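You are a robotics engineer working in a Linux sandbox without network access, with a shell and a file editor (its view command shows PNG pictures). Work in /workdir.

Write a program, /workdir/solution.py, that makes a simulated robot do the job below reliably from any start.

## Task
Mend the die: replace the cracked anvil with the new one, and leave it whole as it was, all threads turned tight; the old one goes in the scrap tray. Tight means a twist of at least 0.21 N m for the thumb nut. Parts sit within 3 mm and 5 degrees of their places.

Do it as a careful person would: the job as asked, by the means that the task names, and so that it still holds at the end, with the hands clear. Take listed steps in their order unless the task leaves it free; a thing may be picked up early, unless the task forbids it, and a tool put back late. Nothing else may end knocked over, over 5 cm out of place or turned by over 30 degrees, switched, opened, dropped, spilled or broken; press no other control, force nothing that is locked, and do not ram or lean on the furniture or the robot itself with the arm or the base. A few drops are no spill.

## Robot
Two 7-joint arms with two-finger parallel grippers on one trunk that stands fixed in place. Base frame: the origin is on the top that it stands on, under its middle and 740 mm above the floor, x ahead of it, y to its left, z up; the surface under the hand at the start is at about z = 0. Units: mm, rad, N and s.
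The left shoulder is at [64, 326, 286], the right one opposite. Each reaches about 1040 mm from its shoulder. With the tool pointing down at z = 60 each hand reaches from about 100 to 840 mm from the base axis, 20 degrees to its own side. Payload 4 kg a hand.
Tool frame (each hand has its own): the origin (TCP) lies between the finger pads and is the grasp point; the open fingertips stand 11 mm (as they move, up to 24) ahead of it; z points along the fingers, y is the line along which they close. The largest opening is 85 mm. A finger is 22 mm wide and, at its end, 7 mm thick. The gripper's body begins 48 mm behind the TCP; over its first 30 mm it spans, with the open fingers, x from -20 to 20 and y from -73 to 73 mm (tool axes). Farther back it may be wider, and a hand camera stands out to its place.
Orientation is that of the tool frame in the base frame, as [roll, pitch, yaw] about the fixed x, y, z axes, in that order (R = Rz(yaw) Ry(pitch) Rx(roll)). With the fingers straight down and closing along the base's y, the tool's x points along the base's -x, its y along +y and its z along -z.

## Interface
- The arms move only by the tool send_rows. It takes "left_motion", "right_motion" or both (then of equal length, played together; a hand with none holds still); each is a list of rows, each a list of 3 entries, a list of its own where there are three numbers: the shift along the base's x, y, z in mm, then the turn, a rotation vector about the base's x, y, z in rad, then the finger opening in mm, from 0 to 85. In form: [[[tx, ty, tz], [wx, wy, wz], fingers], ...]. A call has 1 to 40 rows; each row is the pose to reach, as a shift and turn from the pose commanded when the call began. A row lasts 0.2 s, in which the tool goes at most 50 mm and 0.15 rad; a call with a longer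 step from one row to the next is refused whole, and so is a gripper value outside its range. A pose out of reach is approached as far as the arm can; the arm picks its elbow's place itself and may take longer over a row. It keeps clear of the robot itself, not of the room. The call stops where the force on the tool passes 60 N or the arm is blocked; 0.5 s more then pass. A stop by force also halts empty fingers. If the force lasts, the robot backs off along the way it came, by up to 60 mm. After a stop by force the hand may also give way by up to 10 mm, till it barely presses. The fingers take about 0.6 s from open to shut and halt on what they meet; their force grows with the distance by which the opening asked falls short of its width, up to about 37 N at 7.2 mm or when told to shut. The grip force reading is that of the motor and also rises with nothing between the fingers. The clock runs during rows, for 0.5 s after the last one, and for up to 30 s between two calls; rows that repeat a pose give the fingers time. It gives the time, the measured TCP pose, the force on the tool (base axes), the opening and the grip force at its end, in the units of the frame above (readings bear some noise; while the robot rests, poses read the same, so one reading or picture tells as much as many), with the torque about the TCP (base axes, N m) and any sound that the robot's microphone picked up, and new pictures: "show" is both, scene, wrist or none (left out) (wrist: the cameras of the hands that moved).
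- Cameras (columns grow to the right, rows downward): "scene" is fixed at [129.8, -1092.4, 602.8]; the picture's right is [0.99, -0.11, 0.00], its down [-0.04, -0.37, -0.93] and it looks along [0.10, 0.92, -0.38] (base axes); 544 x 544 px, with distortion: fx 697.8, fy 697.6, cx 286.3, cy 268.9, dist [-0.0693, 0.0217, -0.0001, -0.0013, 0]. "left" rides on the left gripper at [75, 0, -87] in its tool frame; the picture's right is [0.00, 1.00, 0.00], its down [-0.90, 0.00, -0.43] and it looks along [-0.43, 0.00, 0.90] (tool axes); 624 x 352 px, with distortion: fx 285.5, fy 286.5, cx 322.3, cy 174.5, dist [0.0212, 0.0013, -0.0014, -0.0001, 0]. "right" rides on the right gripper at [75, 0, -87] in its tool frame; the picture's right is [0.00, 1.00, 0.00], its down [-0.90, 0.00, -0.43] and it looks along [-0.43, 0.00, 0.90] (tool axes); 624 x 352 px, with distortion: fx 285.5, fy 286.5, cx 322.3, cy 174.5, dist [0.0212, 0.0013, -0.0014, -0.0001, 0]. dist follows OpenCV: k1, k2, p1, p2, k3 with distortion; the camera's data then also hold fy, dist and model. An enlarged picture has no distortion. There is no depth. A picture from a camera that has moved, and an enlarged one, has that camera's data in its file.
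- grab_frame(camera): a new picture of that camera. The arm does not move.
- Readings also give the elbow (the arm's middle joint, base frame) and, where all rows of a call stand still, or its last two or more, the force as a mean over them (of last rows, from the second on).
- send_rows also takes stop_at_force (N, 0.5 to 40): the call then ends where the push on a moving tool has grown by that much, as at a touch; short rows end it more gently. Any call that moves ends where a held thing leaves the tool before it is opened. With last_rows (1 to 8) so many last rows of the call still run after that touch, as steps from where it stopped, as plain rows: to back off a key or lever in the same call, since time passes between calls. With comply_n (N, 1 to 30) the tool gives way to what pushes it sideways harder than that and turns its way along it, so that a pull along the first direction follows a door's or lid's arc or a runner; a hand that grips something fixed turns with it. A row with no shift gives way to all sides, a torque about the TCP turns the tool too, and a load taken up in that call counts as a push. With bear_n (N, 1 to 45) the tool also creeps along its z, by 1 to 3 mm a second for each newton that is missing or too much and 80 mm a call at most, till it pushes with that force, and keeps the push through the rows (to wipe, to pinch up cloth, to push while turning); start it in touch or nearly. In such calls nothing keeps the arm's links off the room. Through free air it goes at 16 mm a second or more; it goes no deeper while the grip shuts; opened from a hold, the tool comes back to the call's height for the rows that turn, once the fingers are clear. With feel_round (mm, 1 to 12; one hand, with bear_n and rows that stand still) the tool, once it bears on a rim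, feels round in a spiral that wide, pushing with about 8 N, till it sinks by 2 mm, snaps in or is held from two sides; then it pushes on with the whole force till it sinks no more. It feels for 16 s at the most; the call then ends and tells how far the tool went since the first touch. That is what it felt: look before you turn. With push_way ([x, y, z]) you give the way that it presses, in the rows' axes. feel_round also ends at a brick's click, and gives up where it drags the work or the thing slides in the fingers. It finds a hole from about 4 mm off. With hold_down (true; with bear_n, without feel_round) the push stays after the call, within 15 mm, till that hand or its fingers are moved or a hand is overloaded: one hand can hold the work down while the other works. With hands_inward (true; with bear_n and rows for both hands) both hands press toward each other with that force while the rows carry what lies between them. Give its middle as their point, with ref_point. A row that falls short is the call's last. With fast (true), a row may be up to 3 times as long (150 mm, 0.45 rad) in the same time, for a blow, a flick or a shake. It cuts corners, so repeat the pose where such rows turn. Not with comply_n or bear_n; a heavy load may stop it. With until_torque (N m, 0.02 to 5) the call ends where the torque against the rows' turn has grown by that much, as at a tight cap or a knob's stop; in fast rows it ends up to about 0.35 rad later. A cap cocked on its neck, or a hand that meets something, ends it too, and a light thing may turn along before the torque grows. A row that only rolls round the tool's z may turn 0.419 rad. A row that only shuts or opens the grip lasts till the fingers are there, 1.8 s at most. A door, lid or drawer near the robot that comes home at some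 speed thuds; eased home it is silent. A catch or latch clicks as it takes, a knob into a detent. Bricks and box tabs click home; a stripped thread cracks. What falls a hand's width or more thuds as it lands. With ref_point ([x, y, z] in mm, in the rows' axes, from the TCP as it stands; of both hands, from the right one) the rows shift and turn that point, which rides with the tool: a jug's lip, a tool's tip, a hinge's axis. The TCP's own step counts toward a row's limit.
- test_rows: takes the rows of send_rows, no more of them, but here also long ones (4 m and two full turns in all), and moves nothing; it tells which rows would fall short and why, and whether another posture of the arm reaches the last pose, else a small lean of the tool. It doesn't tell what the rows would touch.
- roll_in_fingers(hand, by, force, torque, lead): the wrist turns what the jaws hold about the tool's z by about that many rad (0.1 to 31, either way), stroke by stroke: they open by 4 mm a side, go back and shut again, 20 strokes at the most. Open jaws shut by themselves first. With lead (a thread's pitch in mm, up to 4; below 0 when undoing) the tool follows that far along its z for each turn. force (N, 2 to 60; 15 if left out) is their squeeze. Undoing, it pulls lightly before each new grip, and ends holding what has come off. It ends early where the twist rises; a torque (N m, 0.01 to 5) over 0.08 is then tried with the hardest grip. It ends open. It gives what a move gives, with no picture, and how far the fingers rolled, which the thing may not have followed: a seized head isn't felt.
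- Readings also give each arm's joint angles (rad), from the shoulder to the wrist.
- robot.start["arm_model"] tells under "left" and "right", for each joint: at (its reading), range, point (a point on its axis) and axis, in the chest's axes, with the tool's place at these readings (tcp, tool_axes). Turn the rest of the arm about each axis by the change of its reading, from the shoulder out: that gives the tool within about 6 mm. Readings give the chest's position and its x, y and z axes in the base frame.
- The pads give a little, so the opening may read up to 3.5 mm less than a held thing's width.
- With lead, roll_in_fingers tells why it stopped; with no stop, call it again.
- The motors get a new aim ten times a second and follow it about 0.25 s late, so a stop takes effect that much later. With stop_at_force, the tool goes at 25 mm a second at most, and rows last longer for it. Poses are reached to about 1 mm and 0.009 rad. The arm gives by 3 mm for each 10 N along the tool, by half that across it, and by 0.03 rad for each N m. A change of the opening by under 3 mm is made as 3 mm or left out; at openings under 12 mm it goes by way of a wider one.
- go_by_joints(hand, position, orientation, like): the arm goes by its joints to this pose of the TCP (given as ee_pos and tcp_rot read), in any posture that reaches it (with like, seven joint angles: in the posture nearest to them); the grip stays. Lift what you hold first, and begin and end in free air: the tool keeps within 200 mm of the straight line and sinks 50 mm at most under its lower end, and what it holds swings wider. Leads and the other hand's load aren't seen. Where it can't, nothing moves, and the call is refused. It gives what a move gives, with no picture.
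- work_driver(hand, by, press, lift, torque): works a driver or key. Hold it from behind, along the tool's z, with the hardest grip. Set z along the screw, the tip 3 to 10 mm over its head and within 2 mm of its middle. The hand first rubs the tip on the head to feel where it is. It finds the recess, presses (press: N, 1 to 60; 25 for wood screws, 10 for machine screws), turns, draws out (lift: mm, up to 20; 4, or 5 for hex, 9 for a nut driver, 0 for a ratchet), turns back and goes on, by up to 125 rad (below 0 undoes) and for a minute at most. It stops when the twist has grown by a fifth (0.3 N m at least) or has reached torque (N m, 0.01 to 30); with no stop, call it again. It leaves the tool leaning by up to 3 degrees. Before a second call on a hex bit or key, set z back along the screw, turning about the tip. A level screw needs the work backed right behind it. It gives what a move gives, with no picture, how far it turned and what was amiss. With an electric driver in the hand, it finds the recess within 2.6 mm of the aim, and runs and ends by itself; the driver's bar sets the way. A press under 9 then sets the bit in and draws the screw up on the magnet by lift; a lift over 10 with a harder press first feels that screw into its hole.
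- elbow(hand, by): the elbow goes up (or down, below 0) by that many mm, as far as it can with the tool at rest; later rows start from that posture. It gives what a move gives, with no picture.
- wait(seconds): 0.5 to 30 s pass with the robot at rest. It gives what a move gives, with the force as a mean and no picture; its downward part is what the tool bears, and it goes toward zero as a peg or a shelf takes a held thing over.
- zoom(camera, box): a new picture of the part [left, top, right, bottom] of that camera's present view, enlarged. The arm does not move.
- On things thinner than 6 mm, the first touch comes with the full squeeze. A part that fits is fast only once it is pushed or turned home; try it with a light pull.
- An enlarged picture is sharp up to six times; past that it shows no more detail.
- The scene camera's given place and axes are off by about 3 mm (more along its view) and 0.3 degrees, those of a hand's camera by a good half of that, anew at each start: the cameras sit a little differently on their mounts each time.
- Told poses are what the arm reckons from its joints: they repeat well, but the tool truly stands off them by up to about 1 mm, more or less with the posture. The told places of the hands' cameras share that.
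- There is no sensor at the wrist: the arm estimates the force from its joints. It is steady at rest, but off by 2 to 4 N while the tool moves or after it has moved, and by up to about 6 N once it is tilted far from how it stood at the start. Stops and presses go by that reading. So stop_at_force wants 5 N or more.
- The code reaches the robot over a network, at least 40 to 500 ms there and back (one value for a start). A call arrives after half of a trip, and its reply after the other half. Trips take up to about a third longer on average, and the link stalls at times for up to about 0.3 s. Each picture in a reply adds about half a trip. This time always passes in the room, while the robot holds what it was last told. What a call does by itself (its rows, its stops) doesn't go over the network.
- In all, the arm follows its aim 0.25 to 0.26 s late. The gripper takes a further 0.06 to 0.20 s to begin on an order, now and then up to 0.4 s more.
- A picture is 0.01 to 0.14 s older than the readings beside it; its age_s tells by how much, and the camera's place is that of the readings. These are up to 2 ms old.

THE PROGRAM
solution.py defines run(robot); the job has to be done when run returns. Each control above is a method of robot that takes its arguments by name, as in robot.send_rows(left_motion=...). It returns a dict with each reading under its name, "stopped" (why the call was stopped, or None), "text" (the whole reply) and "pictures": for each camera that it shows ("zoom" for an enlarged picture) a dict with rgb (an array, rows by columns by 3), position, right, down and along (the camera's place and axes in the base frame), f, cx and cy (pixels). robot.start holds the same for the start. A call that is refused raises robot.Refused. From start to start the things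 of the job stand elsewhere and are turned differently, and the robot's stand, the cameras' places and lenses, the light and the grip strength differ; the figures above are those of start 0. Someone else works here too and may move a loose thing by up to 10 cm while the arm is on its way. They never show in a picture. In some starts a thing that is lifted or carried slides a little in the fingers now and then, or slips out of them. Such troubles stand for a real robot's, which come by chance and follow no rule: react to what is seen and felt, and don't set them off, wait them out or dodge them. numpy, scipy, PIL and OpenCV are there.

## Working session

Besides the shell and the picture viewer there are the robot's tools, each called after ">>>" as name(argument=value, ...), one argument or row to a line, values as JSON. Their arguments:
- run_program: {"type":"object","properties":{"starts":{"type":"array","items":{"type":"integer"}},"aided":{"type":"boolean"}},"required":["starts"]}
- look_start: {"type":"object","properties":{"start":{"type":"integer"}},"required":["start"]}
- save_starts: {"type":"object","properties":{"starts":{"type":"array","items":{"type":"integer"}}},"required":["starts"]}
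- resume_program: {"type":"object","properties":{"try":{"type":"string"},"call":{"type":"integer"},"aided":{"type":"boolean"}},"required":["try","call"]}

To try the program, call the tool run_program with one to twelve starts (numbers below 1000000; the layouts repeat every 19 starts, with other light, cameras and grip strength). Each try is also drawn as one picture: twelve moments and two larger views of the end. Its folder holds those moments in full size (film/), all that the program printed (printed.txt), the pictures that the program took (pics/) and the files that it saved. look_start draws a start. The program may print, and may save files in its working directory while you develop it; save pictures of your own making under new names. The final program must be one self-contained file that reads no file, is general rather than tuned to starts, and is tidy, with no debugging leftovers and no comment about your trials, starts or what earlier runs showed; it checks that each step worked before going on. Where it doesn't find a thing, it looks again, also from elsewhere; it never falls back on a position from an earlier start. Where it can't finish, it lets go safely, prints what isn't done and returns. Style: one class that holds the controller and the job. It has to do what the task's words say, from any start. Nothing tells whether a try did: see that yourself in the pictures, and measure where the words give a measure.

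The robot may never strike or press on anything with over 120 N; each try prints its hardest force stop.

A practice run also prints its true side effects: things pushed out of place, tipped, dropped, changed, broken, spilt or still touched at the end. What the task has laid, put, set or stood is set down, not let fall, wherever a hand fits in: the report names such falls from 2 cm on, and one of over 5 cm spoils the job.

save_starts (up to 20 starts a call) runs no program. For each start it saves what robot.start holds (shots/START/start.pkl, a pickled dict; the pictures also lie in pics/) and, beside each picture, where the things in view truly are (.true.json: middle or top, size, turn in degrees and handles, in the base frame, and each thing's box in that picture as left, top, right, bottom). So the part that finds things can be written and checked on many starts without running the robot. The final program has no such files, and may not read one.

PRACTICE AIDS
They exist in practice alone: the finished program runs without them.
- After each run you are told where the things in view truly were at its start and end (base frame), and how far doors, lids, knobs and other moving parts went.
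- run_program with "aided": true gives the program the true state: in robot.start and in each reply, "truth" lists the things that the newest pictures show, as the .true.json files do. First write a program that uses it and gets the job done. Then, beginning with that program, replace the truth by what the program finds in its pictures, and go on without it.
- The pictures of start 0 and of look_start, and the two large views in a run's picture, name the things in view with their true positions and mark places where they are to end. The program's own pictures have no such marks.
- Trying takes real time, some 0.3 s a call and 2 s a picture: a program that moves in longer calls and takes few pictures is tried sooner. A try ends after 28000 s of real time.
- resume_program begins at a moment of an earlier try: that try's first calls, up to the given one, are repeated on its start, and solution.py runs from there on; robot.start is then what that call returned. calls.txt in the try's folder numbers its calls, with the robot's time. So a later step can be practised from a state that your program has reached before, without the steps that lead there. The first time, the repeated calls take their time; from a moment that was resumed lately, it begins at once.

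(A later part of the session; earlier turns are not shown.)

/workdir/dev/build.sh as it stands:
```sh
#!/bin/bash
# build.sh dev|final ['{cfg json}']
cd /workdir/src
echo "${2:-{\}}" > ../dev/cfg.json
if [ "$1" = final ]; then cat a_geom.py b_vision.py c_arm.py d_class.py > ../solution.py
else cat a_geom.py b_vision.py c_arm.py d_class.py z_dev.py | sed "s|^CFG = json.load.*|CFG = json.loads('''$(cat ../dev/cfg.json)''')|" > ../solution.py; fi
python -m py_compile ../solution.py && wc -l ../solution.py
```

```bash
cd /workdir && sed -n 800,1183p src/d_class.py
```

```text
        others, everything = self.relief(2, [part]), self.relief(2)
        fixed = self.relief(2, [item for item in self.things if item.seat is not None and not item.on_die])

        def runs_into(relief, step):
            shares = [np.mean(points[:, 2] + 3 < sample(relief, cells(points + k * step / 6))) for k in range(7)]
            return max(shares) > 1.3 * shares[0] + 0.005

        options = []
        for turn, length in itertools.product(np.arange(16) * PI / 8, (40, 70)):
            way = pose_at(yaw=yaw_of(part.pose) + turn)[:3, 0]
            if runs_into(fixed, length * way):
                continue
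            gain = sample(room, cells(points + length * way)).clip(0, 50).mean() + self.dice.uniform(0, 10)
            gain -= 20 * runs_into(others, length * way)
            for cost, start in self.shove_starts(part, way, length, others, everything):
                for hand in SIDES:
                    strain = max(effort(hand, start, 45), effort(hand, shifted(start, length * way)))
                    if strain < np.inf:
                        options.append(SimpleNamespace(cost=cost + 3 * strain + 5 * (hand != self.hand) - gain,
                                                       hand=hand, start=start, step=length * way))
        return sorted(options, key=lambda option: option.cost)

    # ------------------------------------------------------------ handling parts

    def close_on(self, part, width):
        self.set_fingers(0)
        if abs(self.gap - width) > 3.5:
            part.doubtful = not part.undisturbed
            raise RuntimeError(f"the fingers did not close on the {part.name}")

    def reach_for(self, part, hold, width):
        """Brings the open fingers to this pose in a part's frame; tells if the arm has a way there."""
        above = part.pose @ hold @ pose_at(z=-30)
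        if not self.travel(above, width + 10):
            return False
        touched = self.aim[2, 3] > above[2, 3] + 1 and self.probe(above, 10)
        if not touched and self.stands(part):
            self.confirm(part, 1.5)
        if touched or self.probe(part.pose @ hold, 10) and self.tool()[2, 3] > (part.pose @ hold)[2, 3] + 3:
            part.doubtful = not part.undisturbed
            raise RuntimeError(f"the fingers met something on the way to the {part.name}")
        return np.linalg.norm(between(self.tool(), part.pose @ hold)[:3]) < 6

    def back_off(self):
        """Opens the fingers a little and draws the hand back."""
        self.held = None
        if self.gap > 3:
            self.set_fingers(self.gap + (0 if self.openings[self.hand] else 10))
        self.probe(self.aim @ pose_at(z=-30), 20)

    def lift(self):
        """Raises the held part straight up, clear of what is under it or goes through it."""
        sunk = -self.headroom(self.held.pose, self.held.shape.cloud, self.relief(2))
        if self.slide(np.clip(sunk + 6, 15, 90), 30):
            raise RuntimeError(f"the {self.held.name} sticks")

    def shove(self, part):
        """Gently pushes a part that no grip fits into a better place."""
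        for push in self.shoves(part)[:15]:
            self.use(push.hand)
            above = push.start @ pose_at(z=-40)
            if self.travel(above, 0):
                if not self.probe(above, 7):
                    self.probe(push.start, 7)
                    self.probe(shifted(self.aim, push.step), 14)
                    self.probe(shifted(self.aim, -push.step / 15) @ pose_at(z=-40), 20)
                self.lose(part)
                return

    def pick(self, part, onward=None):
        """Takes a part off the bench or the die; tells if the grip suits where it is to go on to."""
        choices = self.grasps(part, onward, SIDES)
        if choices:
            self.use(choices[0].hand)
            if part.on_die or self.stands(part):
                self.examine(part, part.pose @ choices[0].hold.tool)
        if part.on_die and part.shape is NUT:
            tool, width, direct = self.unscrew(part), NUT_WIDTH, False
        else:
            for choice in self.grasps(part, onward, [self.hand])[:15]:
                if self.reach_for(part, choice.hold.tool, choice.hold.width):
                    tool, width, direct = part.pose @ choice.hold.tool, choice.hold.width, choice.direct
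                    break
            else:
                if not part.on_die:
                    self.shove(part)
                raise RuntimeError(f"no hand could get at the {part.name}")
            self.close_on(part, width)
        self.held, self.width, self.grip = part, width, np.linalg.inv(tool) @ part.pose
        self.grip[[0, 2], 3] = (np.linalg.inv(self.tool()) @ part.pose)[[0, 2], 3]
        self.lift()
        part.on_die = part.undisturbed = part.fell = False
        return direct

    @staticmethod
    def stands(part):
        """Whether a part is upright on the bench."""
        return tilt_of(part.pose) < 0.02 and abs(part.pose[2, 3]) < 2

    def set_down(self, tool, leeway):
        """Lowers the held part until it stands; lets go and tells so, unless that is too far over this tool pose."""
        self.probe(shifted(tool, 7 * UP), 8)
        for _ in range(3):
            touched = self.slide(tool[2, 3] - 35 - self.aim[2, 3], 6, pace=2)
            if self.tool()[2, 3] < tool[2, 3] + 3:
                break
        if not touched or self.tool()[2, 3] > tool[2, 3] + leeway:
            self.lift()
            return False
        self.back_off()
        return True

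    def hover_over(self, pose):
        """Takes the held part over this pose on the bench; tells if it got there and the bench is still bare."""
        if not self.travel(shifted(pose @ np.linalg.inv(self.grip), 40 * UP)):
            return False
        self.map_bench([self.look()])
        if tilt_of(pose) < 0.02:
            self.measure_grip()
        return sample(self.free, cells(apply(pose, self.held.shape.cloud))).mean() > 0.97

    def put_aside(self, goal, onward=None):
        """Stands the held part on a bare spot of the bench, as near to upright as the grip allows."""
        part = self.held
        for leeway in (4, 4, 4, 25, 25, 25):
            attitude = resting(part.shape, self.grip, round(self.width))
            if attitude is None:
                attitude = standing(part.shape, pose_at(roll=PI) @ self.grip)
            spots = self.free_spots(attitude, goal)
            if not spots:
                break
            if tilt_of(attitude) > 0.02:
                spots[:6] = self.dice.permutation(spots[:6])
            pose = next((spot for spot in spots[:40] if self.leads_on(spot, onward)), spots[0])
            if self.hover_over(pose) and self.set_down(pose @ np.linalg.inv(self.grip), leeway):
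                part.doubtful = tilt_of(pose) > 0.02 or abs(part.pose[2, 3] - pose[2, 3]) > 5
                if not part.doubtful:
                    part.pose = pose
                    self.examine(part, self.aim)
                return
            self.free &= np.linalg.norm(MAP_PLACES - pose[:2, 3], axis=-1) > 40
        raise RuntimeError(f"no free spot for the {part.name}")

    def locate(self, part):
        """Makes sure that it is known exactly how a part lies."""
        self.find(self.shoe)
        self.find(part)
        self.inspect(part)

    def fetch(self, part, onward, goal):
        """Gets a part into a hand that can take it to its goal, by way of the bench if need be."""
        for _ in range(6):
            if self.pick(part, onward):
                return
            self.put_aside(goal, onward)
            self.locate(part)
        raise RuntimeError(f"the {part.name} can't be brought within reach")

    def grip_nut(self, nut, twist):
        """Brings the open fingers down around a nut on its stud, as near to this twist as there is room for."""
        place, bearing = nut.pose[:3, 3] + (3.2 + fingertips(NUT_WIDTH)) * UP, polar(self.hand, nut.pose)[0]
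        options = [(abs(turn - twist), pose_at(*place, bearing + turn, roll=PI))
                   for turn in (twist, *np.linspace(-STROKE_LIMIT, STROKE_LIMIT, 14))]
        _, tool = self.cheapest(options, hand_shape(40).cloud, self.relief(6, self.die_things(), clutter=False))
        if tool is None or not self.reach_for(nut, np.linalg.inv(nut.pose) @ tool, NUT_WIDTH):
            raise RuntimeError(f"no hand can get at the {nut.name}")

    def stroke(self, nut, angle):
        """Takes a new grip on a nut and turns it by this angle, up its stud if that is positive."""
        if self.openings[self.hand] == 0:
            self.set_fingers(NUT_WIDTH + 10)
        self.roll_to(-angle / 2)
        self.close_on(nut, NUT_WIDTH)
        self.roll_to(angle / 2, THREAD_PITCH)
        rise = min(angle * THREAD_PITCH / (2 * PI), THREAD_LENGTH - self.over_its_seat(nut))
        nut.pose = shifted(nut.pose, rise * UP)

    def unscrew(self, nut):
        """Turns a nut off its stud, stroke by stroke; ends holding it and returns the tool pose."""
        self.grip_nut(nut, -STROKE_LIMIT)
        nut.undisturbed = False
        for _ in range(16):
            self.stroke(nut, 2 * STROKE_LIMIT)
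            if self.over_its_seat(nut) > THREAD_LENGTH - 0.01:
                start, before = self.aim, self.tool()[2, 3]
                self.slide(4, 12, pace=1)
                if self.tool()[2, 3] > before + 2.5:
                    nut.pose = shifted(nut.pose, (self.tool()[2, 3] - before) * UP)
                    return self.aim
                self.follow([start], 2)
        raise RuntimeError(f"the {nut.name} does not come off")

    def line_up(self, part):
        """Brings the held part exactly over its seat and starts it into the pocket or over the studs."""
        entry = self.guided_length(part)
        self.go_over(self.held_at(self.at_seat), entry + 12)
        tool = self.held_at(self.at_seat) if self.measure_grip() else None
        if tool is None:
            raise RuntimeError(f"the {part.name} sits badly in the fingers")
        self.follow([shifted(tool, (entry + 10) * UP), shifted(tool, (entry + 4) * UP)], 6)
        self.slide(-9, 6, pace=2)

    def insert(self, part, rest):
        """Lowers the held part till it stands this high over its seat, feeling for the way if it catches."""
        self.line_up(part)
        for _ in range(5):
            height = self.over_its_seat(part)
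            if rest + 9 < height < self.guided_length(part) - 3:
                self.slide(rest + 7 - height, 12, pace=4)
            if not self.slide(rest - 6 - self.over_its_seat(part), 7, pace=2) and self.over_its_seat(part) < rest - 4:
                break
            if self.over_its_seat(part) > rest + SEAT_TOLERANCE:
                self.measure_grip()
            if self.over_its_seat(part) <= rest + SEAT_TOLERANCE:
                return
            if apart(part.pose, self.shoe.pose @ part.seat) > 3:
                self.lift()
                self.line_up(part)
            else:
                self.send([[[0, 0, 0], [0, 0, 0], 0]] * 2, None, bear_n=8, feel_round=4)
        raise RuntimeError(f"the {part.name} does not go onto its seat")

    def check_seated(self, part, rest):
        """Looks whether a part stands this high over its seat."""
        part.pose, part.on_die, part.doubtful = shifted(self.shoe.pose @ part.seat, rest * UP), True, True
        self.examine(part, self.aim)
        seated = part.pose
        matched = self.measure([self.look(part)], part, (1.5, 1.5, 1, 0, 0, 0 if part.shape.round else 0.01))
        if not matched or np.linalg.norm(between(seated, part.pose)[:3]) > 3:
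            raise RuntimeError(f"the {part.name} does not seem to be on its seat")
        part.pose, part.doubtful = seated, False

    # ------------------------------------------------------------ the steps of the job

    def take_off(self, part):
        """Takes a part off the die and stands it on the bench."""
        for _ in range(6):
            self.locate(part)
            if not part.on_die and self.stands(part):
                return
            self.pick(part)
            self.put_aside(self.shoe.pose[:3, 3])
        raise RuntimeError(f"the {part.name} can't be stood on the bench")

    def scrap(self, part):
        """Sets a part down in the scrap tray, and looks whether it lies there."""
        self.find(self.tray)
        self.locate(part)
        if not self.in_tray(part) or part.fell and self.grasps(part, self.at_tray, SIDES):
            self.fetch(part, self.at_tray, self.tray.pose[:3, 3])
            for _ in range(3):
                self.go_over(self.held_at(self.at_tray), 38)
                before = self.tray.pose
                self.lose(self.tray)
                if not self.spot(self.tray, [self.look()]):
                    raise RuntimeError("the scrap tray is not where it was")
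                if apart(before, self.tray.pose) < 12:
                    break
            self.measure_grip()
            self.go_over(self.held_at(self.at_tray), 38)
            if not self.set_down(self.held_at(self.at_tray), 4):
                raise RuntimeError(f"the {part.name} did not touch down in the tray")
            self.lose(part)
            self.peer(self.tray.pose[:3, 3], 260, *polar(self.hand, self.aim)[2:4])
            part.pose = next((pose for _, pose in self.candidates(part, [self.look()], heights=(TRAY_FLOOR,))), None)
            part.doubtful = True
            if part.pose is None or not self.in_tray(part):
                raise RuntimeError(f"the {part.name} is not to be seen in the tray")

    def in_tray(self, part):
        x, y, z = apply(np.linalg.inv(self.tray.pose) @ part.pose, part.shape.middle)
        return abs(x) < 48 and abs(y) < 40 and z < 32

    def put_on(self, part):
        """Puts a part on its seat, or a nut on the start of its thread."""
        rest = THREAD_LENGTH if part.shape is NUT else 0.0
        self.locate(part)
        if part.fell or not (part.on_die and self.over_its_seat(part) < rest + SEAT_TOLERANCE):
            self.fetch(part, self.at_seat, self.shoe.pose[:3, 3])
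            self.insert(part, rest)
            self.back_off()
            self.check_seated(part, rest)

    def approach_nut(self, nut, twist):
        """Brings the better hand down around a nut on its stud, after a fresh look at the die."""
        self.find(self.shoe)
        self.use(self.nearest_hand(nut.pose[:3, 3]))
        self.examine(nut, from_polar(self.hand, 0, 400, twist))
        self.grip_nut(nut, twist)

    def run_down(self, nut):
        """Screws a nut down to just over the plate; to tighten one alone would tip the stack."""
        self.put_on(nut)
        angle = (self.over_its_seat(nut) - 0.6) * 2 * PI / THREAD_PITCH
        strokes = int(np.ceil(angle / (2 * STROKE_LIMIT)))
        if strokes > 0:
            self.approach_nut(nut, angle / strokes / 2)
            for _ in range(strokes):
                self.stroke(nut, -angle / strokes)
            self.back_off()
        nut.undisturbed = True

    def resists(self, nut):
        """Tries a nut with a slow turn in the hardest grip; tells if it takes the checking torque."""
        self.close_on(nut, NUT_WIDTH)
        rows = [[[0, 0, 0], [0, 0, -0.02 * k], 0] for k in range(1, 21)]
        return "torque grew" in (self.send(rows, None, until_torque=CHECKING_TORQUE) or "")

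    def tighten(self, nut):
        """Turns a nut on until it has twice shown to be tight."""
        self.approach_nut(nut, 0.3)
        signs = 0
        for _ in range(6):
            stopped = self.command("roll_in_fingers", hand=self.hand, by=6, force=30, lead=THREAD_PITCH,
                                   torque=TIGHTENING_TORQUE) or ""
            signs += ("torque asked" in stopped or "too hard" in stopped) + self.resists(nut)
            if signs >= 2:
                self.back_off()
                nut.pose = self.shoe.pose @ nut.seat
                return
        raise RuntimeError(f"the {nut.name} does not get tight")

    def check_die(self):
        self.find(self.shoe)
        for part in (self.punch, *self.nuts):
            self.check_seated(part, 0.0)

    def regroup(self):
        """After a setback, frees the hand and looks at what has changed around it."""
        place = self.aim[:3, 3]
        if self.held and not self.held.on_die:
            self.lift()
            self.put_aside(place)
        else:
            self.back_off()
        if self.mount_errors:
            with contextlib.suppress(RuntimeError):
                self.take_stock(place)
            self.find(self.shoe)
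            self.examine(self.shoe, self.aim)

    def persist(self, step, *parts):
        """Does a step, trying again after whatever goes wrong; tells if it got done.

        So as not to repeat a failure, later attempts have a growing whim for which way the hand faces.
        """
        for attempt in range(ATTEMPTS):
            self.whim = 0.4 * max(0, attempt - 1) * pose_at(yaw=2.4 * attempt)[:3, 0]
            try:
                if attempt:
                    self.regroup()
                step(*parts)
                return True
            except Exception as trouble:
                print(f"Setback: {trouble}.")
        return False

    def stand_clear(self):
        """Sets down what the hand may still hold, and takes the hand away."""
        with contextlib.suppress(RuntimeError, self.robot.Refused):
            if self.held:
                self.slide(-self.held.pose[2, 3] - 10, 8, pace=3)
                self.back_off()
        with contextlib.suppress(RuntimeError, self.robot.Refused):
            self.withdraw()

    def mend(self):
        """Does the job step by step, and tells what is left undone."""
        steps = [("find the things", self.survey)]
        steps += [(f"take off the {part.name}", self.take_off, part) for part in reversed(self.stack)]
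        steps += [("scrap the cracked anvil", self.scrap, self.old_anvil)]
        for part in (self.new_anvil, *self.stack):
            steps += [(f"put on the {part.name}", self.put_on, part)]
            steps += [(f"run down the {part.name}", self.run_down, part)] if part.shape is NUT else []
        steps += [(f"tighten the {nut.name}", self.tighten, nut) for nut in (*self.nuts[::-1], self.nuts[1])]
        steps += [("check the die", self.check_die)]
        while steps and self.persist(*steps[0][1:]):
            steps.pop(0)
        self.stand_clear()
        print("Not done: " + ", ".join(step[0] for step in steps) + "." if steps else "The die is mended.")


def run(robot):
    DieMender(robot).mend()
```

```bash
cd /workdir && dev/build.sh dev '{}' && cat src/z_dev.py | head -160
```

```text
1977 ../solution.py


# ======================= DEV ONLY
import traceback, pickle, time, builtins, os, json, random, glob
CFG = json.load(open("/workdir/dev/cfg.json"))
LOG = open("log.txt", "w")
def log(*a):
    LOG.write(" ".join(np.array2string(np.round(x, 1) + 0.0, separator=",", max_line_width=300, suppress_small=True).replace(" ", "").replace(".,", ",").replace(".]", "]") if isinstance(x, np.ndarray) else (f"{x:.2f}" if isinstance(x, float) else str(x)) for x in a) + "\n"); LOG.flush()
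def brief(p):
    return None if p is None else np.r_[p[:3, 3], np.degrees([yaw_of(p), min(tilt_of(p), 999) if p[2, 2] > -0.5 or abs(p[2, 3]) < 0 else tilt_of(p)])]
def mid(item, p=None):
    p = item.pose if p is None else p
    return None if p is None else np.r_[apply(p, item.shape.middle), np.degrees([yaw_of(p), tilt_of(p)])]
class Spy:
    def __init__(s, robot):
        s.r = robot; s.start = robot.start; s.Refused = robot.Refused; s.n = 0; s.truth = None; s.t = 0
    def __getattr__(s, name):
        def call(**k):
            s.n += 1
            try: r = getattr(s.r, name)(**k)
            except s.Refused as e:
                log("REFUSED", name, e); raise
            if r.get("truth"): s.truth = r["truth"]
            s.t = r.get("time_s", s.t)
            if name == "test_rows" and "fall short" in r["text"]: log("#", s.n, "test_rows:", r["text"][:160].replace("\n", " "))
            return r
        return call
FIELDS = "lenses hand aims openings mount_errors grip width free clutter foreign".split()
class Dev(DieMender):
    pics = 0; drop_at = None; stepno = 0; skip = 0; drops = 0; quiet = False
    def command(self, control, ends_at=None, **k):
        key = self.hand + "_motion"
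        if control == "send_rows" and self.held and self.drop_at is not None and "bear_n" not in k:
            n = max(0, int((self.drop_at - self.robot.t) / 0.2))
            if self.drop_r:
                side = [np.hypot(*(self.held.pose[:2, 3] + r[0][:2] - self.shoe.pose[:2, 3])) > self.drop_r for r in [[[0, 0, 0]]] + k[key]]
                n = max(0, side.index(not side[0]) - 2) if (not side[0]) in side else 999
            if n < len(k[key]):
                rows = [list(r) for r in k[key][:n + 3]]
                for r in rows[n:]: r[2] = self.width + 6
                self.drop_at = None; self.drops += 1; log("CHAOS drop", self.held.name, mid(self.held))
                self.robot.send_rows(**{key: rows + rows[-1:]})
                self.command("send_rows", None, **{key: [[[0, 0, 0], [0, 0, 0], 0]]})
                return "chaos"
        try:
            return super().command(control, ends_at, **k)
        finally:
            r, h = self.reading, self.hand
            extra = [l[:120] for l in r["text"].split("\n") if not l.startswith(("left_", "right_", "chest", "time_s")) and "joints allow" not in l]
            extra = ["TOUCH" if "force on the tool changed" in l else l for l in extra]
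            log("#", self.robot.n, f"t{r['time_s']:.0f}", h[0], control[:4].replace("send", ""), len(k.get(key, [])), k.get("stop_at_force", ""), np.r_[self.tool()[:3, 3], np.degrees([yaw_of(self.tool()), lean_of(self.tool())])], "F", np.array(r[h + "_ft_force"]), "g", round(self.gap, 1), f"sag{plain_posture(h, self.tool())[1] - r[h + '_elbow'][2]:.0f}", "q", np.array(r[h + "_joint angles"])[[2, 4, 5, 6]], *(["T", float(r[h + "_ft_torque"][2])] if self.stepno > 17 else []), *extra)
    def lift(self):
        self.lifts[self.stepno] = self.lifts.get(self.stepno, 0) + 1
        if CFG.get("chaos") and self.reading[self.hand + "_finger_gap"] > 3 and self.lifts[self.stepno] <= CFG.get("repeat", 1):
            self.drop_at = None
            self.drop_r = self.rng.random() < CFG.get("near", 0) and self.rng.uniform(*CFG.get("radius", (68, 130) if abs(self.held.seat[0, 3]) else (10, 110)))
            if self.rng.random() < CFG["chaos"] and any(w in self.held.name for w in CFG.get("only", [""])):
                self.drop_at = self.robot.t + self.rng.uniform(*CFG.get("when", (1.5, 6)))
        super().lift()
    lifts = {}; drop_r = 0
    def shove(self, part):
        o = self.shoves(part); log("SHOVE", part.name, len(o), *[x for p in o[:1] for x in (p.hand, float(p.cost), p.start[:3, 3], p.step, round(np.degrees(lean_of(p.start))))]); super().shove(part)
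    def leads_on(self, pose, onward):
        self.mute = True
        try: return super().leads_on(pose, onward)
        finally: self.mute = False
    mute = False
    def follow(self, w, *a, **k):
        s = super().follow(w, *a, **k); d = between(self.aim, self.tool())
        if len(w) > 2 and not s and (np.linalg.norm(d[:3]) > 2.2 or np.linalg.norm(d[3:]) > 0.015): log("DRIFT", d[:3], np.degrees(d[3:]))
        return s
    def check_die(self):
        super().check_die()
        for nut in self.nuts[::-1] if CFG.get("breakaway") else ():
            self.approach_nut(nut, 0); self.close_on(nut, NUT_WIDTH); log("BREAKAWAY")
            for k in range(14): self.send([[[0, 0, 0], [0, 0, 0.025], 0]], nudged(self.aim, np.r_[0, 0, 0, 0, 0, 0.025]))
            self.back_off(); break
    def back_off(self):
        self.drop_at = None; super().back_off()
    def look(self, item=None):
        v = super().look(item); Dev.pics += 1; v.id = Dev.pics
        pickle.dump(dict(rgb=v.rgb, camera=v.camera, f=v.f, centre=v.centre, tool=self.tool(), gap=self.gap, zoomed=item is not None, held=self.held and self.held.name, truth=self.robot.truth, poses={t.name: t.pose for t in self.things}, on_die=[t.name for t in self.things if t.on_die]), open(f"v{v.id:03d}.pkl", "wb"))
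        return v
    def true_of(self, item):
        key = {"die": "die shoe", "new anvil": "anvil", "leaflet": "die leaflet"}.get(item.name, item.name.rstrip(" 12").replace("spring", "die spring"))
        c = [t for t in self.robot.truth or [] if t["name"] == key and "tilt" in t]
        at = (item.last_pose if item.pose is None else item.pose)[:3, 3]
        c.sort(key=lambda t: np.hypot(*(np.array(t["centre"][:2]) - at[:2])))
        return "".join(f"true[{','.join(str(int(x)) for x in (*t['centre'], t['yaw'], t['tilt']))}]" for t in c[:1])
    def draw(self, v, items, motion, text):
        im = v.rgb.copy(); im[v.fingers] //= 2
        for it in items:
            if it.pose is None: continue
            cs, _ = cv2.findContours(silhouette(v, it.shape.solids, motion @ it.pose).astype(np.uint8), cv2.RETR_EXTERNAL, cv2.CHAIN_APPROX_SIMPLE)
            cv2.drawContours(im, cs, -1, (0, 255, 255), 1)
            if it.shape.rim_points is not None:
                for u, w in project(v, apply(motion @ it.pose, it.shape.rim_points)):
                    if 0 <= u < im.shape[1] - 1 and 0 <= w < im.shape[0] - 1: cv2.circle(im, (int(round(u * 8)), int(round(w * 8))), 8, (255, 0, 255), -1, shift=3)
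        cv2.putText(im, f"{v.id} {items[0].name} {text}", (4, 14), 0, 0.5, (255, 255, 255))
        cv2.imwrite(f"m{v.id:03d}.jpg", im[..., ::-1])
    def match(self, views, items, spread, axes=np.eye(3)):
        share, motion, mount = super().match(views, items, spread, axes)
        if self.quiet: self.notes.append(f"{share:.2f}/{np.degrees(tilt_of(items[0].pose)):.0f}")
        else:
            log("MEAS", [v.id for v in views], items[0].name, float(share), mid(items[0], motion @ items[0].pose), self.true_of(items[0]), *(("mount", mount[:3], np.degrees(mount[3:]) * 10) if mount.any() else ()))
            self.draw(views[-1], items, motion, f"{share:.2f}")
        return share, motion, mount
    def measure_grip(self):
        g = self.grip; ok = super().measure_grip(); log("GRIP", self.held.name, ok, self.grip[:3, 3] - g[:3, 3], float(np.degrees(pitch_of(self.grip) - pitch_of(g)))); return ok
    def candidates(self, item, views, *a, **k):
        t0 = time.process_time(); f = super().candidates(item, views, *a, **k); self.views = views
        log("CAND", [v.id for v in views], item.name, *[x for s, p in f[:1] for x in (float(s), mid(item, p))], [f"{s:.2f}/{np.degrees(tilt_of(p)):.0f}" for s, p in f[1:5]], self.true_of(item), f"{time.process_time()-t0:.0f}s")
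        return f
    def spot(self, item, views):
        ok = super().spot(item, views)
        for v in views: self.draw(v, [item], np.eye(4), "spot")
        return ok
    def inspect(self, part):
        if not part.doubtful: return
        self.use(self.nearest_hand(part.pose[:3, 3])); self.quiet = True; self.notes = []; self.views = []
        try: super().inspect(part)
        finally:
            self.quiet = False; log("INSP", part.name, mid(part), self.true_of(part), "on_die" * part.on_die, len(self.notes), *sorted(self.notes)[::-1][:4])
            for v in self.views: self.draw(v, [part], np.eye(4), "inspect")
    def grasps(self, part, onward, hands):
        t0 = time.process_time(); g = super().grasps(part, onward, hands)
        if not self.mute: log("GRASP", part.name, len(g), *[x for o in g[:1] for x in (o.hand, float(o.cost), o.hold.width, "direct" * bool(o.direct), "lean", round(np.degrees(lean_of(part.pose @ o.hold.tool))), "swing", round(np.degrees(lean_of(o.hold.tool))))], f"{time.process_time()-t0:.0f}s")
        return g
    def persist(self, step, *parts):
        self.stepno += 1
        if self.stepno < self.skip: return True
        log("STEP", self.stepno, step.__name__, *[p.name for p in parts], "#", self.robot.n, f"t{self.robot.t:.0f}")
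        st = {k: getattr(self, k) for k in FIELDS}; st["things"] = [{k: v for k, v in vars(t).items() if k != "shape"} for t in self.things]
        st["clutter"] = self.clutter.astype(np.uint16); st["n"] = self.robot.n; st["lenses"] = {h: self.lenses[h] for h in SIDES}
        import gzip; pickle.dump(st, gzip.open(f"st{self.stepno:02d}.pkl", "wb"))
        if self.stepno > CFG.get("last", 99): return False
        return super().persist(step, *parts)
def print(*a):
    log("PRINT", *a)
    import sys
    if sys.exc_info()[0] not in (None, RuntimeError): log(traceback.format_exc())
    if not str(a[0]).startswith("Setback"): builtins.print(str(a[0])[:70])
def run(robot):
    spy = Spy(robot); st = None
    if CFG.get("resume"):
        import gzip; r, k = CFG["resume"]; st = pickle.load(gzip.open(f"/workdir/runs/{r}/st{k:02d}.pkl"))
        spy.start = dict(robot.start, pictures=st["lenses"]); spy.n = st["n"]; spy.t = robot.start["time_s"]
    Dev.lifts = {}; d = Dev(spy); d.rng = random.Random(str(robot.start["left_ee_pos"]) + str(robot.start["pictures"].get("scene", {}).get("f") if robot.start.get("pictures") else 0) + str(CFG.get("seed", 0)))
    if st:
        for key in FIELDS: setattr(d, key, st[key])
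        d.clutter = d.clutter.astype(np.float32); d.skip = k
        for t, v in zip(d.things, st["things"]): vars(t).update(v)
    try: d.mend()
    except Exception: log(traceback.format_exc()); builtins.print(traceback.format_exc()[-300:])
    log("END", spy.t, spy.n, f"cpu {time.process_time():.0f}")
```

>>> run_program(
  starts=[100,111,112,118,124,127],
  aided=true,
)

```text
start 100: the program ran to its end; ended at 1042 s after 505 calls; force stops 0; side effects: none; picture: runs/032_start100/film.png
truly, at the start (base frame, mm): die shoe middle [152.0, 132.0, 50.0], turned -72.0 degrees; anvil middle [293.0, -3.0, 14.0], turned -131.0 degrees; stripper plate middle [152.0, 132.0, 37.0], turned -72.0 degrees; die spring middle [172.0, 73.0, 56.0], turned -72.0 degrees; punch plate middle [152.0, 132.0, 71.0], turned -72.0 degrees; thumb nut middle [132.0, 190.0, 94.0], turned -72.0 degrees; thumb nut middle [172.0, 73.0, 94.0], turned -72.0 degrees; scrap tray inside top [123.0, -144.0, 4.0], turned -115.0 degrees; die leaflet middle [502.0, 76.0, 133.0], turned -70.0 degrees; card block middle [370.0, 550.0, 7.0], turned -178.0 degrees; stripper rest middle [195.0, 370.0, 6.0], turned -90.0 degrees
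truly, at the end (base frame, mm): die shoe middle [152.0, 132.0, 50.0], turned -72.0 degrees; anvil middle [152.0, 132.0, 30.0], turned -72.0 degrees; stripper plate middle [153.0, 132.0, 37.0], turned -72.0 degrees; die spring middle [173.0, 73.0, 56.0], turned -48.0 degrees; punch plate middle [153.0, 132.0, 71.0], turned -72.0 degrees; thumb nut middle [133.0, 191.0, 94.0], turned 128.0 degrees; thumb nut middle [172.0, 73.0, 94.0], turned -4.0 degrees; cracked anvil middle [125.0, -141.0, 18.0], turned -115.0 degrees; scrap tray inside top [123.0, -144.0, 4.0], turned -115.0 degrees; card block middle [370.0, 550.0, 7.0], turned -178.0 degrees
The die is mended.

start 111: the program ran to its end; ended at 993 s after 501 calls; force stops 0; side effects: none; picture: runs/032_start111/film.png
truly, at the start (base frame, mm): die shoe middle [572.0, -117.0, 50.0], turned -71.0 degrees; anvil middle [728.0, -190.0, 14.0], turned -67.0 degrees; stripper plate middle [572.0, -117.0, 37.0], turned -71.0 degrees; die spring middle [551.0, -58.0, 56.0], turned -71.0 degrees; die spring middle [592.0, -175.0, 56.0], turned -71.0 degrees; punch plate middle [572.0, -117.0, 71.0], turned -71.0 degrees; thumb nut middle [551.0, -58.0, 94.0], turned -71.0 degrees; thumb nut middle [592.0, -175.0, 94.0], turned -71.0 degrees; cracked anvil middle [572.0, -117.0, 29.0], turned -71.0 degrees; scrap tray inside top [912.0, -155.0, 4.0], turned 93.0 degrees; die leaflet middle [604.0, 225.0, 133.0], turned -19.0 degrees; stripper rest middle [430.0, -105.0, 6.0], turned 0.0 degrees; card block middle [250.0, 70.0, 7.0], turned -88.0 degrees
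truly, at the end (base frame, mm): die shoe middle [572.0, -117.0, 50.0], turned -71.0 degrees; anvil middle [572.0, -117.0, 29.0], turned -70.0 degrees; stripper plate middle [572.0, -116.0, 37.0], turned -71.0 degrees; die spring middle [551.0, -57.0, 56.0], turned -93.0 degrees; die spring middle [593.0, -175.0, 56.0], turned -93.0 degrees; punch plate middle [572.0, -116.0, 71.0], turned -71.0 degrees; thumb nut middle [551.0, -58.0, 94.0], turned 99.0 degrees; thumb nut middle [592.0, -175.0, 94.0], turned -4.0 degrees; cracked anvil middle [904.0, -155.0, 18.0], turned 2.0 degrees
The die is mended.

start 112: the program ran to its end; ended at 1163 s after 564 calls; force stops 0; side effects: none; picture: runs/032_start112/film.png
truly, at the start (base frame, mm): die shoe middle [632.0, 7.0, 50.0], turned 24.0 degrees; anvil middle [712.0, -249.0, 14.0], turned 135.0 degrees; stripper plate middle [632.0, 7.0, 37.0], turned 24.0 degrees; die spring middle [575.0, -18.0, 56.0], turned 24.0 degrees; die spring middle [689.0, 32.0, 56.0], turned 24.0 degrees; punch plate middle [632.0, 7.0, 71.0], turned 24.0 degrees; thumb nut middle [575.0, -18.0, 94.0], turned 24.0 degrees; thumb nut middle [689.0, 32.0, 94.0], turned 24.0 degrees; cracked anvil middle [632.0, 7.0, 29.0], turned 24.0 degrees; scrap tray inside top [856.0, -134.0, 4.0], turned -118.0 degrees; stripper rest middle [430.0, -105.0, 6.0], turned 0.0 degrees; card block middle [250.0, 70.0, 7.0], turned -88.0 degrees; die leaflet middle [705.0, 251.0, 133.0], turned 3.0 degrees
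truly, at the end (base frame, mm): die shoe middle [632.0, 7.0, 50.0], turned 24.0 degrees; anvil middle [632.0, 7.0, 30.0], turned -156.0 degrees; stripper plate middle [633.0, 7.0, 37.0], turned 24.0 degrees; die spring middle [576.0, -18.0, 56.0], turned 25.0 degrees; die spring middle [689.0, 32.0, 56.0], turned 29.0 degrees; punch plate middle [632.0, 7.0, 71.0], turned 24.0 degrees; thumb nut middle [576.0, -18.0, 94.0], turned -118.0 degrees; thumb nut middle [689.0, 32.0, 94.0], turned 56.0 degrees; cracked anvil middle [860.0, -136.0, 18.0], turned -28.0 degrees; scrap tray inside top [856.0, -134.0, 4.0], turned -118.0 degrees
The die is mended.

start 118: the program ran to its end; ended at 918 s after 501 calls; force stops 0; side effects: none; picture: runs/032_start118/film.png
truly, at the start (base frame, mm): die shoe middle [238.0, 201.0, 50.0], turned -74.0 degrees; anvil middle [133.0, 12.0, 14.0], turned 116.0 degrees; stripper plate middle [238.0, 201.0, 37.0], turned -74.0 degrees; die spring middle [222.0, 261.0, 56.0], turned -74.0 degrees; die spring middle [255.0, 141.0, 56.0], turned -74.0 degrees; punch plate middle [238.0, 201.0, 71.0], turned -74.0 degrees; thumb nut middle [222.0, 261.0, 94.0], turned -74.0 degrees; thumb nut middle [255.0, 141.0, 94.0], turned -74.0 degrees; cracked anvil middle [238.0, 201.0, 29.0], turned -74.0 degrees; die leaflet middle [516.0, 95.0, 133.0], turned -76.0 degrees; card block middle [370.0, 550.0, 7.0], turned -178.0 degrees; scrap tray middle [160.0, -118.0, 14.0], turned -57.0 degrees; stripper rest middle [195.0, 370.0, 6.0], turned -90.0 degrees
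truly, at the end (base frame, mm): die shoe middle [239.0, 201.0, 50.0], turned -75.0 degrees; anvil middle [239.0, 201.0, 29.0], turned 105.0 degrees; stripper plate middle [238.0, 202.0, 37.0], turned -74.0 degrees; die spring middle [222.0, 261.0, 56.0], turned -68.0 degrees; die spring middle [255.0, 142.0, 56.0], turned -47.0 degrees; punch plate middle [239.0, 202.0, 71.0], turned -75.0 degrees; thumb nut middle [222.0, 261.0, 94.0], turned 140.0 degrees; thumb nut middle [255.0, 141.0, 94.0], turned -17.0 degrees; cracked anvil middle [162.0, -116.0, 18.0], turned -124.0 degrees; scrap tray inside top [160.0, -118.0, 4.0], turned -57.0 degrees; card block middle [370.0, 550.0, 7.0], turned -178.0 degrees
The die is mended.

start 124: the program ran to its end; ended at 1045 s after 521 calls; force stops 0; side effects: none; picture: runs/032_start124/film.png
truly, at the start (base frame, mm): die shoe middle [228.0, 95.0, 50.0], turned -81.0 degrees; anvil middle [91.0, 11.0, 14.0], turned 18.0 degrees; stripper plate middle [228.0, 95.0, 37.0], turned -81.0 degrees; die spring middle [218.0, 156.0, 56.0], turned -81.0 degrees; die spring middle [238.0, 34.0, 56.0], turned -81.0 degrees; punch plate middle [228.0, 95.0, 71.0], turned -81.0 degrees; thumb nut middle [218.0, 156.0, 94.0], turned -81.0 degrees; thumb nut middle [238.0, 34.0, 94.0], turned -81.0 degrees; cracked anvil middle [228.0, 95.0, 29.0], turned -81.0 degrees; scrap tray inside top [106.0, -159.0, 4.0], turned 67.0 degrees; die leaflet middle [499.0, 122.0, 133.0], turned -99.0 degrees; card block middle [320.0, 500.0, 7.0], turned -178.0 degrees
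truly, at the end (base frame, mm): die shoe middle [228.0, 95.0, 50.0], turned -81.0 degrees; anvil middle [228.0, 95.0, 29.0], turned -81.0 degrees; stripper plate middle [229.0, 95.0, 37.0], turned -81.0 degrees; die spring middle [218.0, 156.0, 56.0], turned -75.0 degrees; die spring middle [238.0, 35.0, 56.0], turned -54.0 degrees; punch plate middle [229.0, 95.0, 71.0], turned -81.0 degrees; thumb nut middle [218.0, 156.0, 94.0], turned 115.0 degrees; thumb nut middle [238.0, 34.0, 94.0], turned -15.0 degrees; cracked anvil middle [107.0, -155.0, 18.0], turned -112.0 degrees; scrap tray inside top [106.0, -159.0, 4.0], turned 67.0 degrees; card block middle [320.0, 500.0, 7.0], turned -178.0 degrees
The die is mended.

start 127: the program ran to its end; ended at 1082 s after 522 calls; force stops 0; side effects: none; picture: runs/032_start127/film.png
truly, at the start (base frame, mm): die shoe middle [608.0, -235.0, 50.0], turned 76.0 degrees; anvil middle [789.0, -113.0, 14.0], turned 178.0 degrees; stripper plate middle [608.0, -235.0, 37.0], turned 76.0 degrees; die spring middle [593.0, -295.0, 56.0], turned 76.0 degrees; die spring middle [623.0, -174.0, 56.0], turned 76.0 degrees; punch plate middle [608.0, -235.0, 71.0], turned 76.0 degrees; thumb nut middle [593.0, -295.0, 94.0], turned 76.0 degrees; thumb nut middle [623.0, -174.0, 94.0], turned 76.0 degrees; cracked anvil middle [608.0, -235.0, 29.0], turned 76.0 degrees; scrap tray inside top [946.0, -59.0, 4.0], turned 34.0 degrees; die leaflet middle [650.0, 235.0, 133.0], turned -11.0 degrees; stripper rest middle [430.0, -105.0, 6.0], turned 0.0 degrees; card block middle [250.0, 70.0, 7.0], turned -88.0 degrees
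truly, at the end (base frame, mm): die shoe middle [608.0, -234.0, 50.0], turned 76.0 degrees; anvil middle [608.0, -234.0, 29.0], turned -104.0 degrees; stripper plate middle [608.0, -234.0, 37.0], turned 76.0 degrees; die spring middle [593.0, -295.0, 56.0], turned 77.0 degrees; die spring middle [624.0, -174.0, 56.0], turned 55.0 degrees; punch plate middle [608.0, -235.0, 71.0], turned 76.0 degrees; thumb nut middle [593.0, -295.0, 94.0], turned -87.0 degrees; thumb nut middle [623.0, -174.0, 94.0], turned 130.0 degrees; cracked anvil middle [954.0, -56.0, 18.0], turned 12.0 degrees; scrap tray inside top [946.0, -59.0, 4.0], turned 34.0 degrees
The die is mended.
```

```bash
cd /workdir && dev/sm.sh 032; grep -c "out of reach" runs/032_*/log.txt; grep -h "out of reach" runs/032_*/log.txt | cut -c1-260 | head -30; grep -l Traceback runs/032_*/log.txt; grep -ih "leant\|lean on" runs/032_*/log.txt | head
```

```text
== start100 END 1042.20 505 cpu 33 |21: The die is mended.
== start111 END 993.40 501 cpu 34 |21: The die is mended.
== start112 END 1163.10 564 cpu 49 |7: slip (0@37)|21: The die is mended.
== start118 END 917.80 501 cpu 34 |21: The die is mended.
== start124 END 1045.20 521 cpu 37 |21: The die is mended.
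== start127 END 1081.60 522 cpu 35 |21: The die is mended.
runs/032_start100/log.txt:0
runs/032_start111/log.txt:0
runs/032_start112/log.txt:0
runs/032_start118/log.txt:0
runs/032_start124/log.txt:0
runs/032_start127/log.txt:0
```

View /workdir/runs/032_start100/film.png

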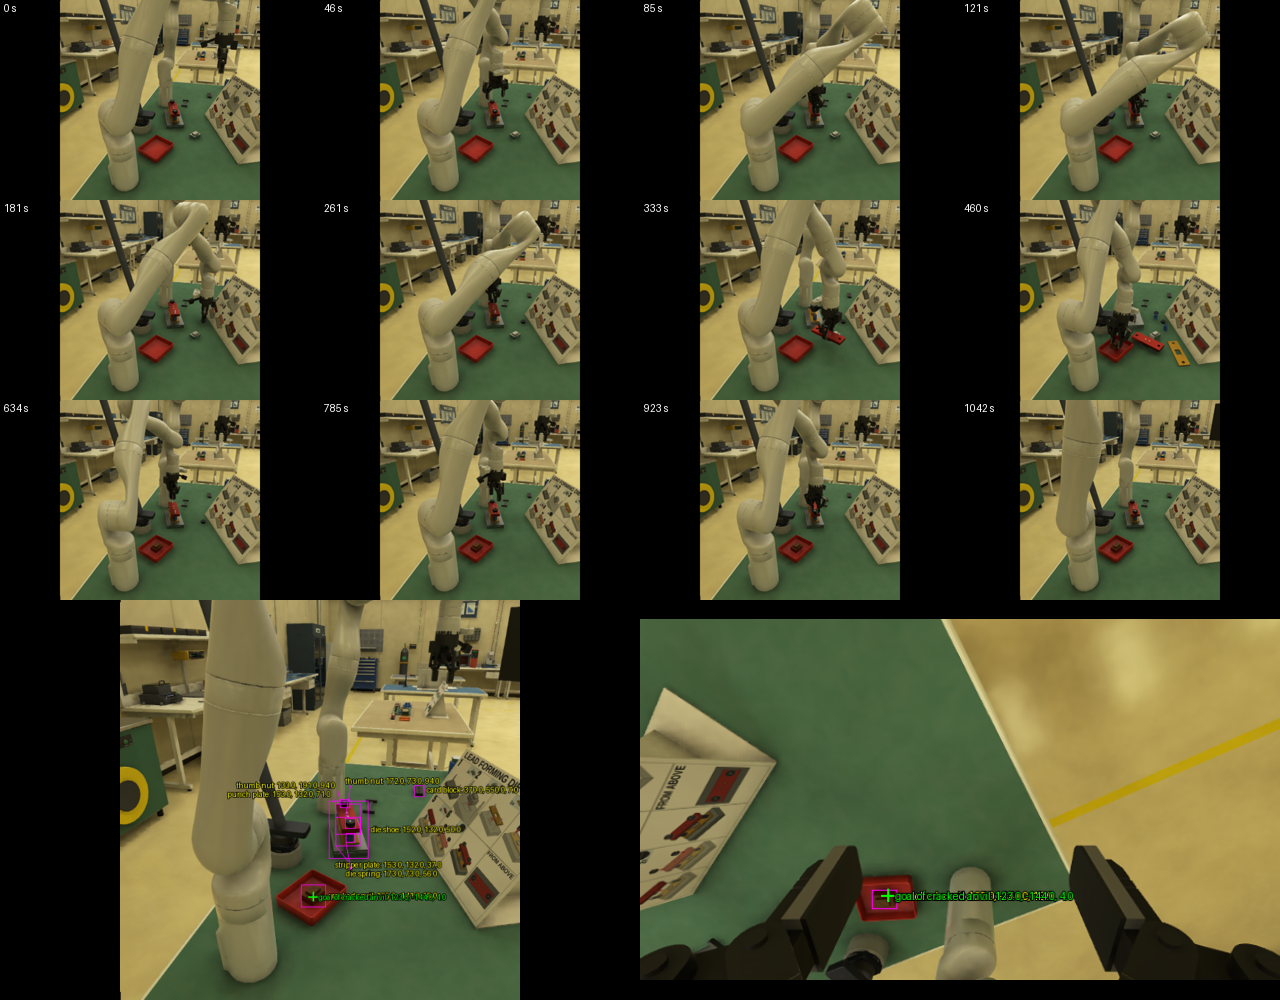

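```bash
cd /workdir; cp -r src dev/src_032; sed -n '/^STEP 18/,$p' runs/032_start100/log.txt | cut -c1-230 | head -120
```

```text
STEP 18 tighten thumb nut 2 # 453 t869
# 455 t876 r  28  [172.2,78,182.7,91.7,0.2] F [0.1,0.1,0.4] g 85.00 sag3 q [0.4,-0.2,1,0.5] T 0.09
MEAS [74] die 0.83 [152.6,131.8,50.4,-71.5,0] true[152,132,50,-72,0]
# 458 t879 r  4  [172.3,73,142.8,91.6,0.2] F [0,-0.5,-0.2] g 39.80 sag3 q [0.4,-0.2,0.8,0.5] T 0.05
# 459 t880 r  6 10 [172.1,73.5,112.8,91.6,0.3] F [-0.4,-0.7,0.8] g 39.80 sag4 q [0.4,-0.3,0.8,0.6] T 0.14
# 460 t922 r roll 0  [171.8,72.4,112.4,70,0.4] F [0.6,-0.4,1.2] g 44.90 sag1 q [0.1,-0.1,0.7,0] T 0.20 fingers rolled: 5.044 strokes: 5 stopped: the twist at the wrist rose to the torque asked for
# 461 t923 r  1  [171.8,72.4,112.4,70,0.4] F [0.6,-0.4,1.2] g 28.50 sag1 q [0.1,-0.1,0.7,0] T 0.23
# 462 t925 r  20  [171.7,72.5,112.4,68.7,0.4] F [0.6,-0.5,1.3] g 28.50 sag1 q [0.2,-0.1,0.7,0] T 0.24 stopped in row 3 (right hand): the torque grew by the amount asked; the commanded pose is now the measured one
# 463 t926 r  1  [171.8,72.5,112.4,68.8,0.4] F [0.9,-0.7,1] g 38.60 sag1 q [0.2,-0.1,0.7,0] T 0.27
# 464 t928 r  7 20 [171.5,72.6,142.2,68.8,0.4] F [0.4,-0.2,-1.3] g 38.60 sag0 q [0.2,-0.1,0.8,0] T 0.07
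STEP 19 tighten thumb nut 1 # 464 t928
# 466 t931 r  7  [137.8,159.1,199.7,99.6,0.1] F [1.4,-1.1,-0.6] g 85.00 sag-0 q [0,0,1.1,0.3] T -0.04
MEAS [75] die 0.86 [152.6,132,50.3,-71.4,0] true[152,132,50,-72,0]
# 469 t935 r  11  [133,191.1,308.6,47.8,0.1] F [0.9,-0.7,0.2] g 39.80 sag0 q [0.2,-0.1,1.5,-0.5] T 0.04
# 470 t942 r  34 10 [133.1,190.5,142.4,47.9,0.1] F [0.1,-0.4,-0.7] g 39.80 sag2 q [0.2,-0.2,1,-0.5] T 0.12
# 471 t944 r  6 10 [132.2,190.5,112.5,47.9,0.1] F [0.2,-1.3,-0.3] g 39.80 sag1 q [0.2,-0.2,1,-0.5] T 0.28
# 472 t970 r roll 0  [132.9,191.1,111.4,92.6,0.2] F [-0.6,-1.4,0.3] g 42.50 sag1 q [-0.1,0.1,0.9,0.1] T 0.27 fingers rolled: 2.094 strokes: 4 stopped: the twist at the wrist rose to the torque asked for
# 473 t971 r  1  [132.9,191.1,111.3,92.6,0.2] F [-0.9,-1.7,0.8] g 28.50 sag1 q [-0.1,0.1,0.9,0.1] T 0.42
# 474 t972 r  20  [132.8,191.1,111.3,92,0.2] F [-1.2,-1.7,0.9] g 28.50 sag1 q [-0.1,0.1,0.9,0.1] T 0.23 stopped in row 3 (right hand): the torque grew by the amount asked; the commanded pose is now the measured one
# 475 t973 r  1  [132.9,191.1,111.3,92.1,0.2] F [-1.1,-1.4,0.2] g 38.20 sag1 q [-0.1,0.1,0.9,0.1] T 0.30
# 476 t975 r  7 20 [132.7,190.9,141.6,92.1,0.2] F [-0.9,-0.7,-1.3] g 38.20 sag1 q [-0.1,0.1,1,0.1] T 0.16
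STEP 20 tighten thumb nut 2 # 476 t975
# 478 t978 r  5  [140.9,172.2,278.9,92.1,0.1] F [-0.8,-2.4,0.7] g 38.20 sag1 q [-0.1,0.1,1.4,0.1] T 0.09
# 479 t980 r  7  [172.1,77.1,182.5,92.1,0.2] F [-1.3,-0.4,-0.1] g 84.60 sag0 q [-0.1,0.1,1,0.2] T 0.18
MEAS [76] die 0.90 [152.6,131.8,50.3,-71.5,0] true[152,132,50,-72,0]
# 482 t982 r  4  [172,72.9,141.9,91.7,0.2] F [0.5,-0.5,-0.8] g 39.40 sag1 q [-0.1,0.1,0.8,0.2] T 0.13
# 483 t984 r  6 10 [172.3,72.7,112.7,91.7,0.3] F [0.5,-0.5,1] g 39.40 sag1 q [-0.1,0.1,0.7,0.2] T 0.11
# 484 t998 r roll 0  [171.9,72.9,112.5,67.9,0.3] F [-0.7,-0.4,-0.6] g 44.90 sag1 q [0,0,0.7,-0.1] T 0.13 fingers rolled: 0.384 strokes: 2 stopped: the twist at the wrist rose to the torque asked for
# 485 t1000 r  1  [171.8,72.9,112.5,68,0.2] F [-0.7,-0.4,-0.3] g 28.90 sag1 q [0,0,0.7,-0.1] T -0.01
# 486 t1007 r  20  [172.1,73.1,112.3,45.6,0.3] F [1.7,-0.4,0.5] g 30.00 sag1 q [0.1,-0.1,0.7,-0.4] T 0.34
# 487 t1019 r roll 0  [172,73,112,30.8,0.3] F [0.2,-0.6,0.3] g 44.90 sag1 q [0.2,-0.1,0.7,-0.6] T 0.18 fingers rolled: 0.035 strokes: 2 stopped: the twist at the wrist rose to the torque asked for
# 488 t1021 r  1  [172,73,112,30.9,0.3] F [0.4,-1,1.7] g 28.90 sag1 q [0.2,-0.1,0.7,-0.6] T 0.02
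# 489 t1022 r  20  [171.9,73,112,29.8,0.3] F [0.2,0.2,0.7] g 28.90 sag1 q [0.2,-0.1,0.7,-0.7] T 0.07 stopped in row 3 (right hand): the torque grew by the amount asked; the commanded pose is now the measured one
# 490 t1023 r  1  [171.9,72.9,111.9,29.9,0.3] F [0.2,-0.2,0.3] g 38.60 sag1 q [0.2,-0.1,0.7,-0.7] T 0.07
# 491 t1025 r  6 20 [172,72.8,142.2,29.9,0.3] F [1.4,-0.7,-0.8] g 38.60 sag0 q [0.2,-0.1,0.8,-0.7] T 0.03
STEP 21 check_die # 491 t1025
# 493 t1028 r  5  [156,134.3,165.6,34.4,0.2] F [-1.2,-0.2,1] g 85.00 sag1 q [0.2,-0.1,1,-0.7] T -0.01
MEAS [77] die 0.75 [152.4,131.8,50.5,-71.4,0] true[152,132,50,-72,0]
MEAS [78] punch plate 0.95 [152.4,132,70.3,-71.5,0] true[153,132,71,-72,0]
# 497 t1031 r  5  [107.3,171,199.4,37.8,0.2] F [1.7,-0.6,-0.6] g 85.00 sag0 q [0.1,-0.1,1.1,-0.8] T 0.08
MEAS [79] die 0.89 [152.9,131.8,50.6,-71.4,0] true[152,132,50,-72,0]
MEAS [80] thumb nut 1 0.83 [133.1,190.5,95.2,-71.4,0] true[133,191,94,128,0]
# 501 t1034 r  8  [176.7,75.2,182.5,27.9,0.2] F [-0.1,0.5,0.5] g 85.00 sag1 q [0.2,-0.1,1,-0.7] T 0.13
MEAS [81] die 0.85 [152.4,131.8,50.6,-71.4,0] true[152,132,50,-72,0]
MEAS [82] thumb nut 2 0.81 [172.1,72.9,94.3,-71.4,0] true[172,73,94,-4,0]
# 505 t1042 r  31  [402,-517.5,439.8,-28.5,0.3] F [-0.1,0.1,0.5] g 85.00 sag4 q [0.8,-0.2,1.7,0.2] T 0.24
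PRINT The die is mended.
END 1042.20 505 cpu 33
```

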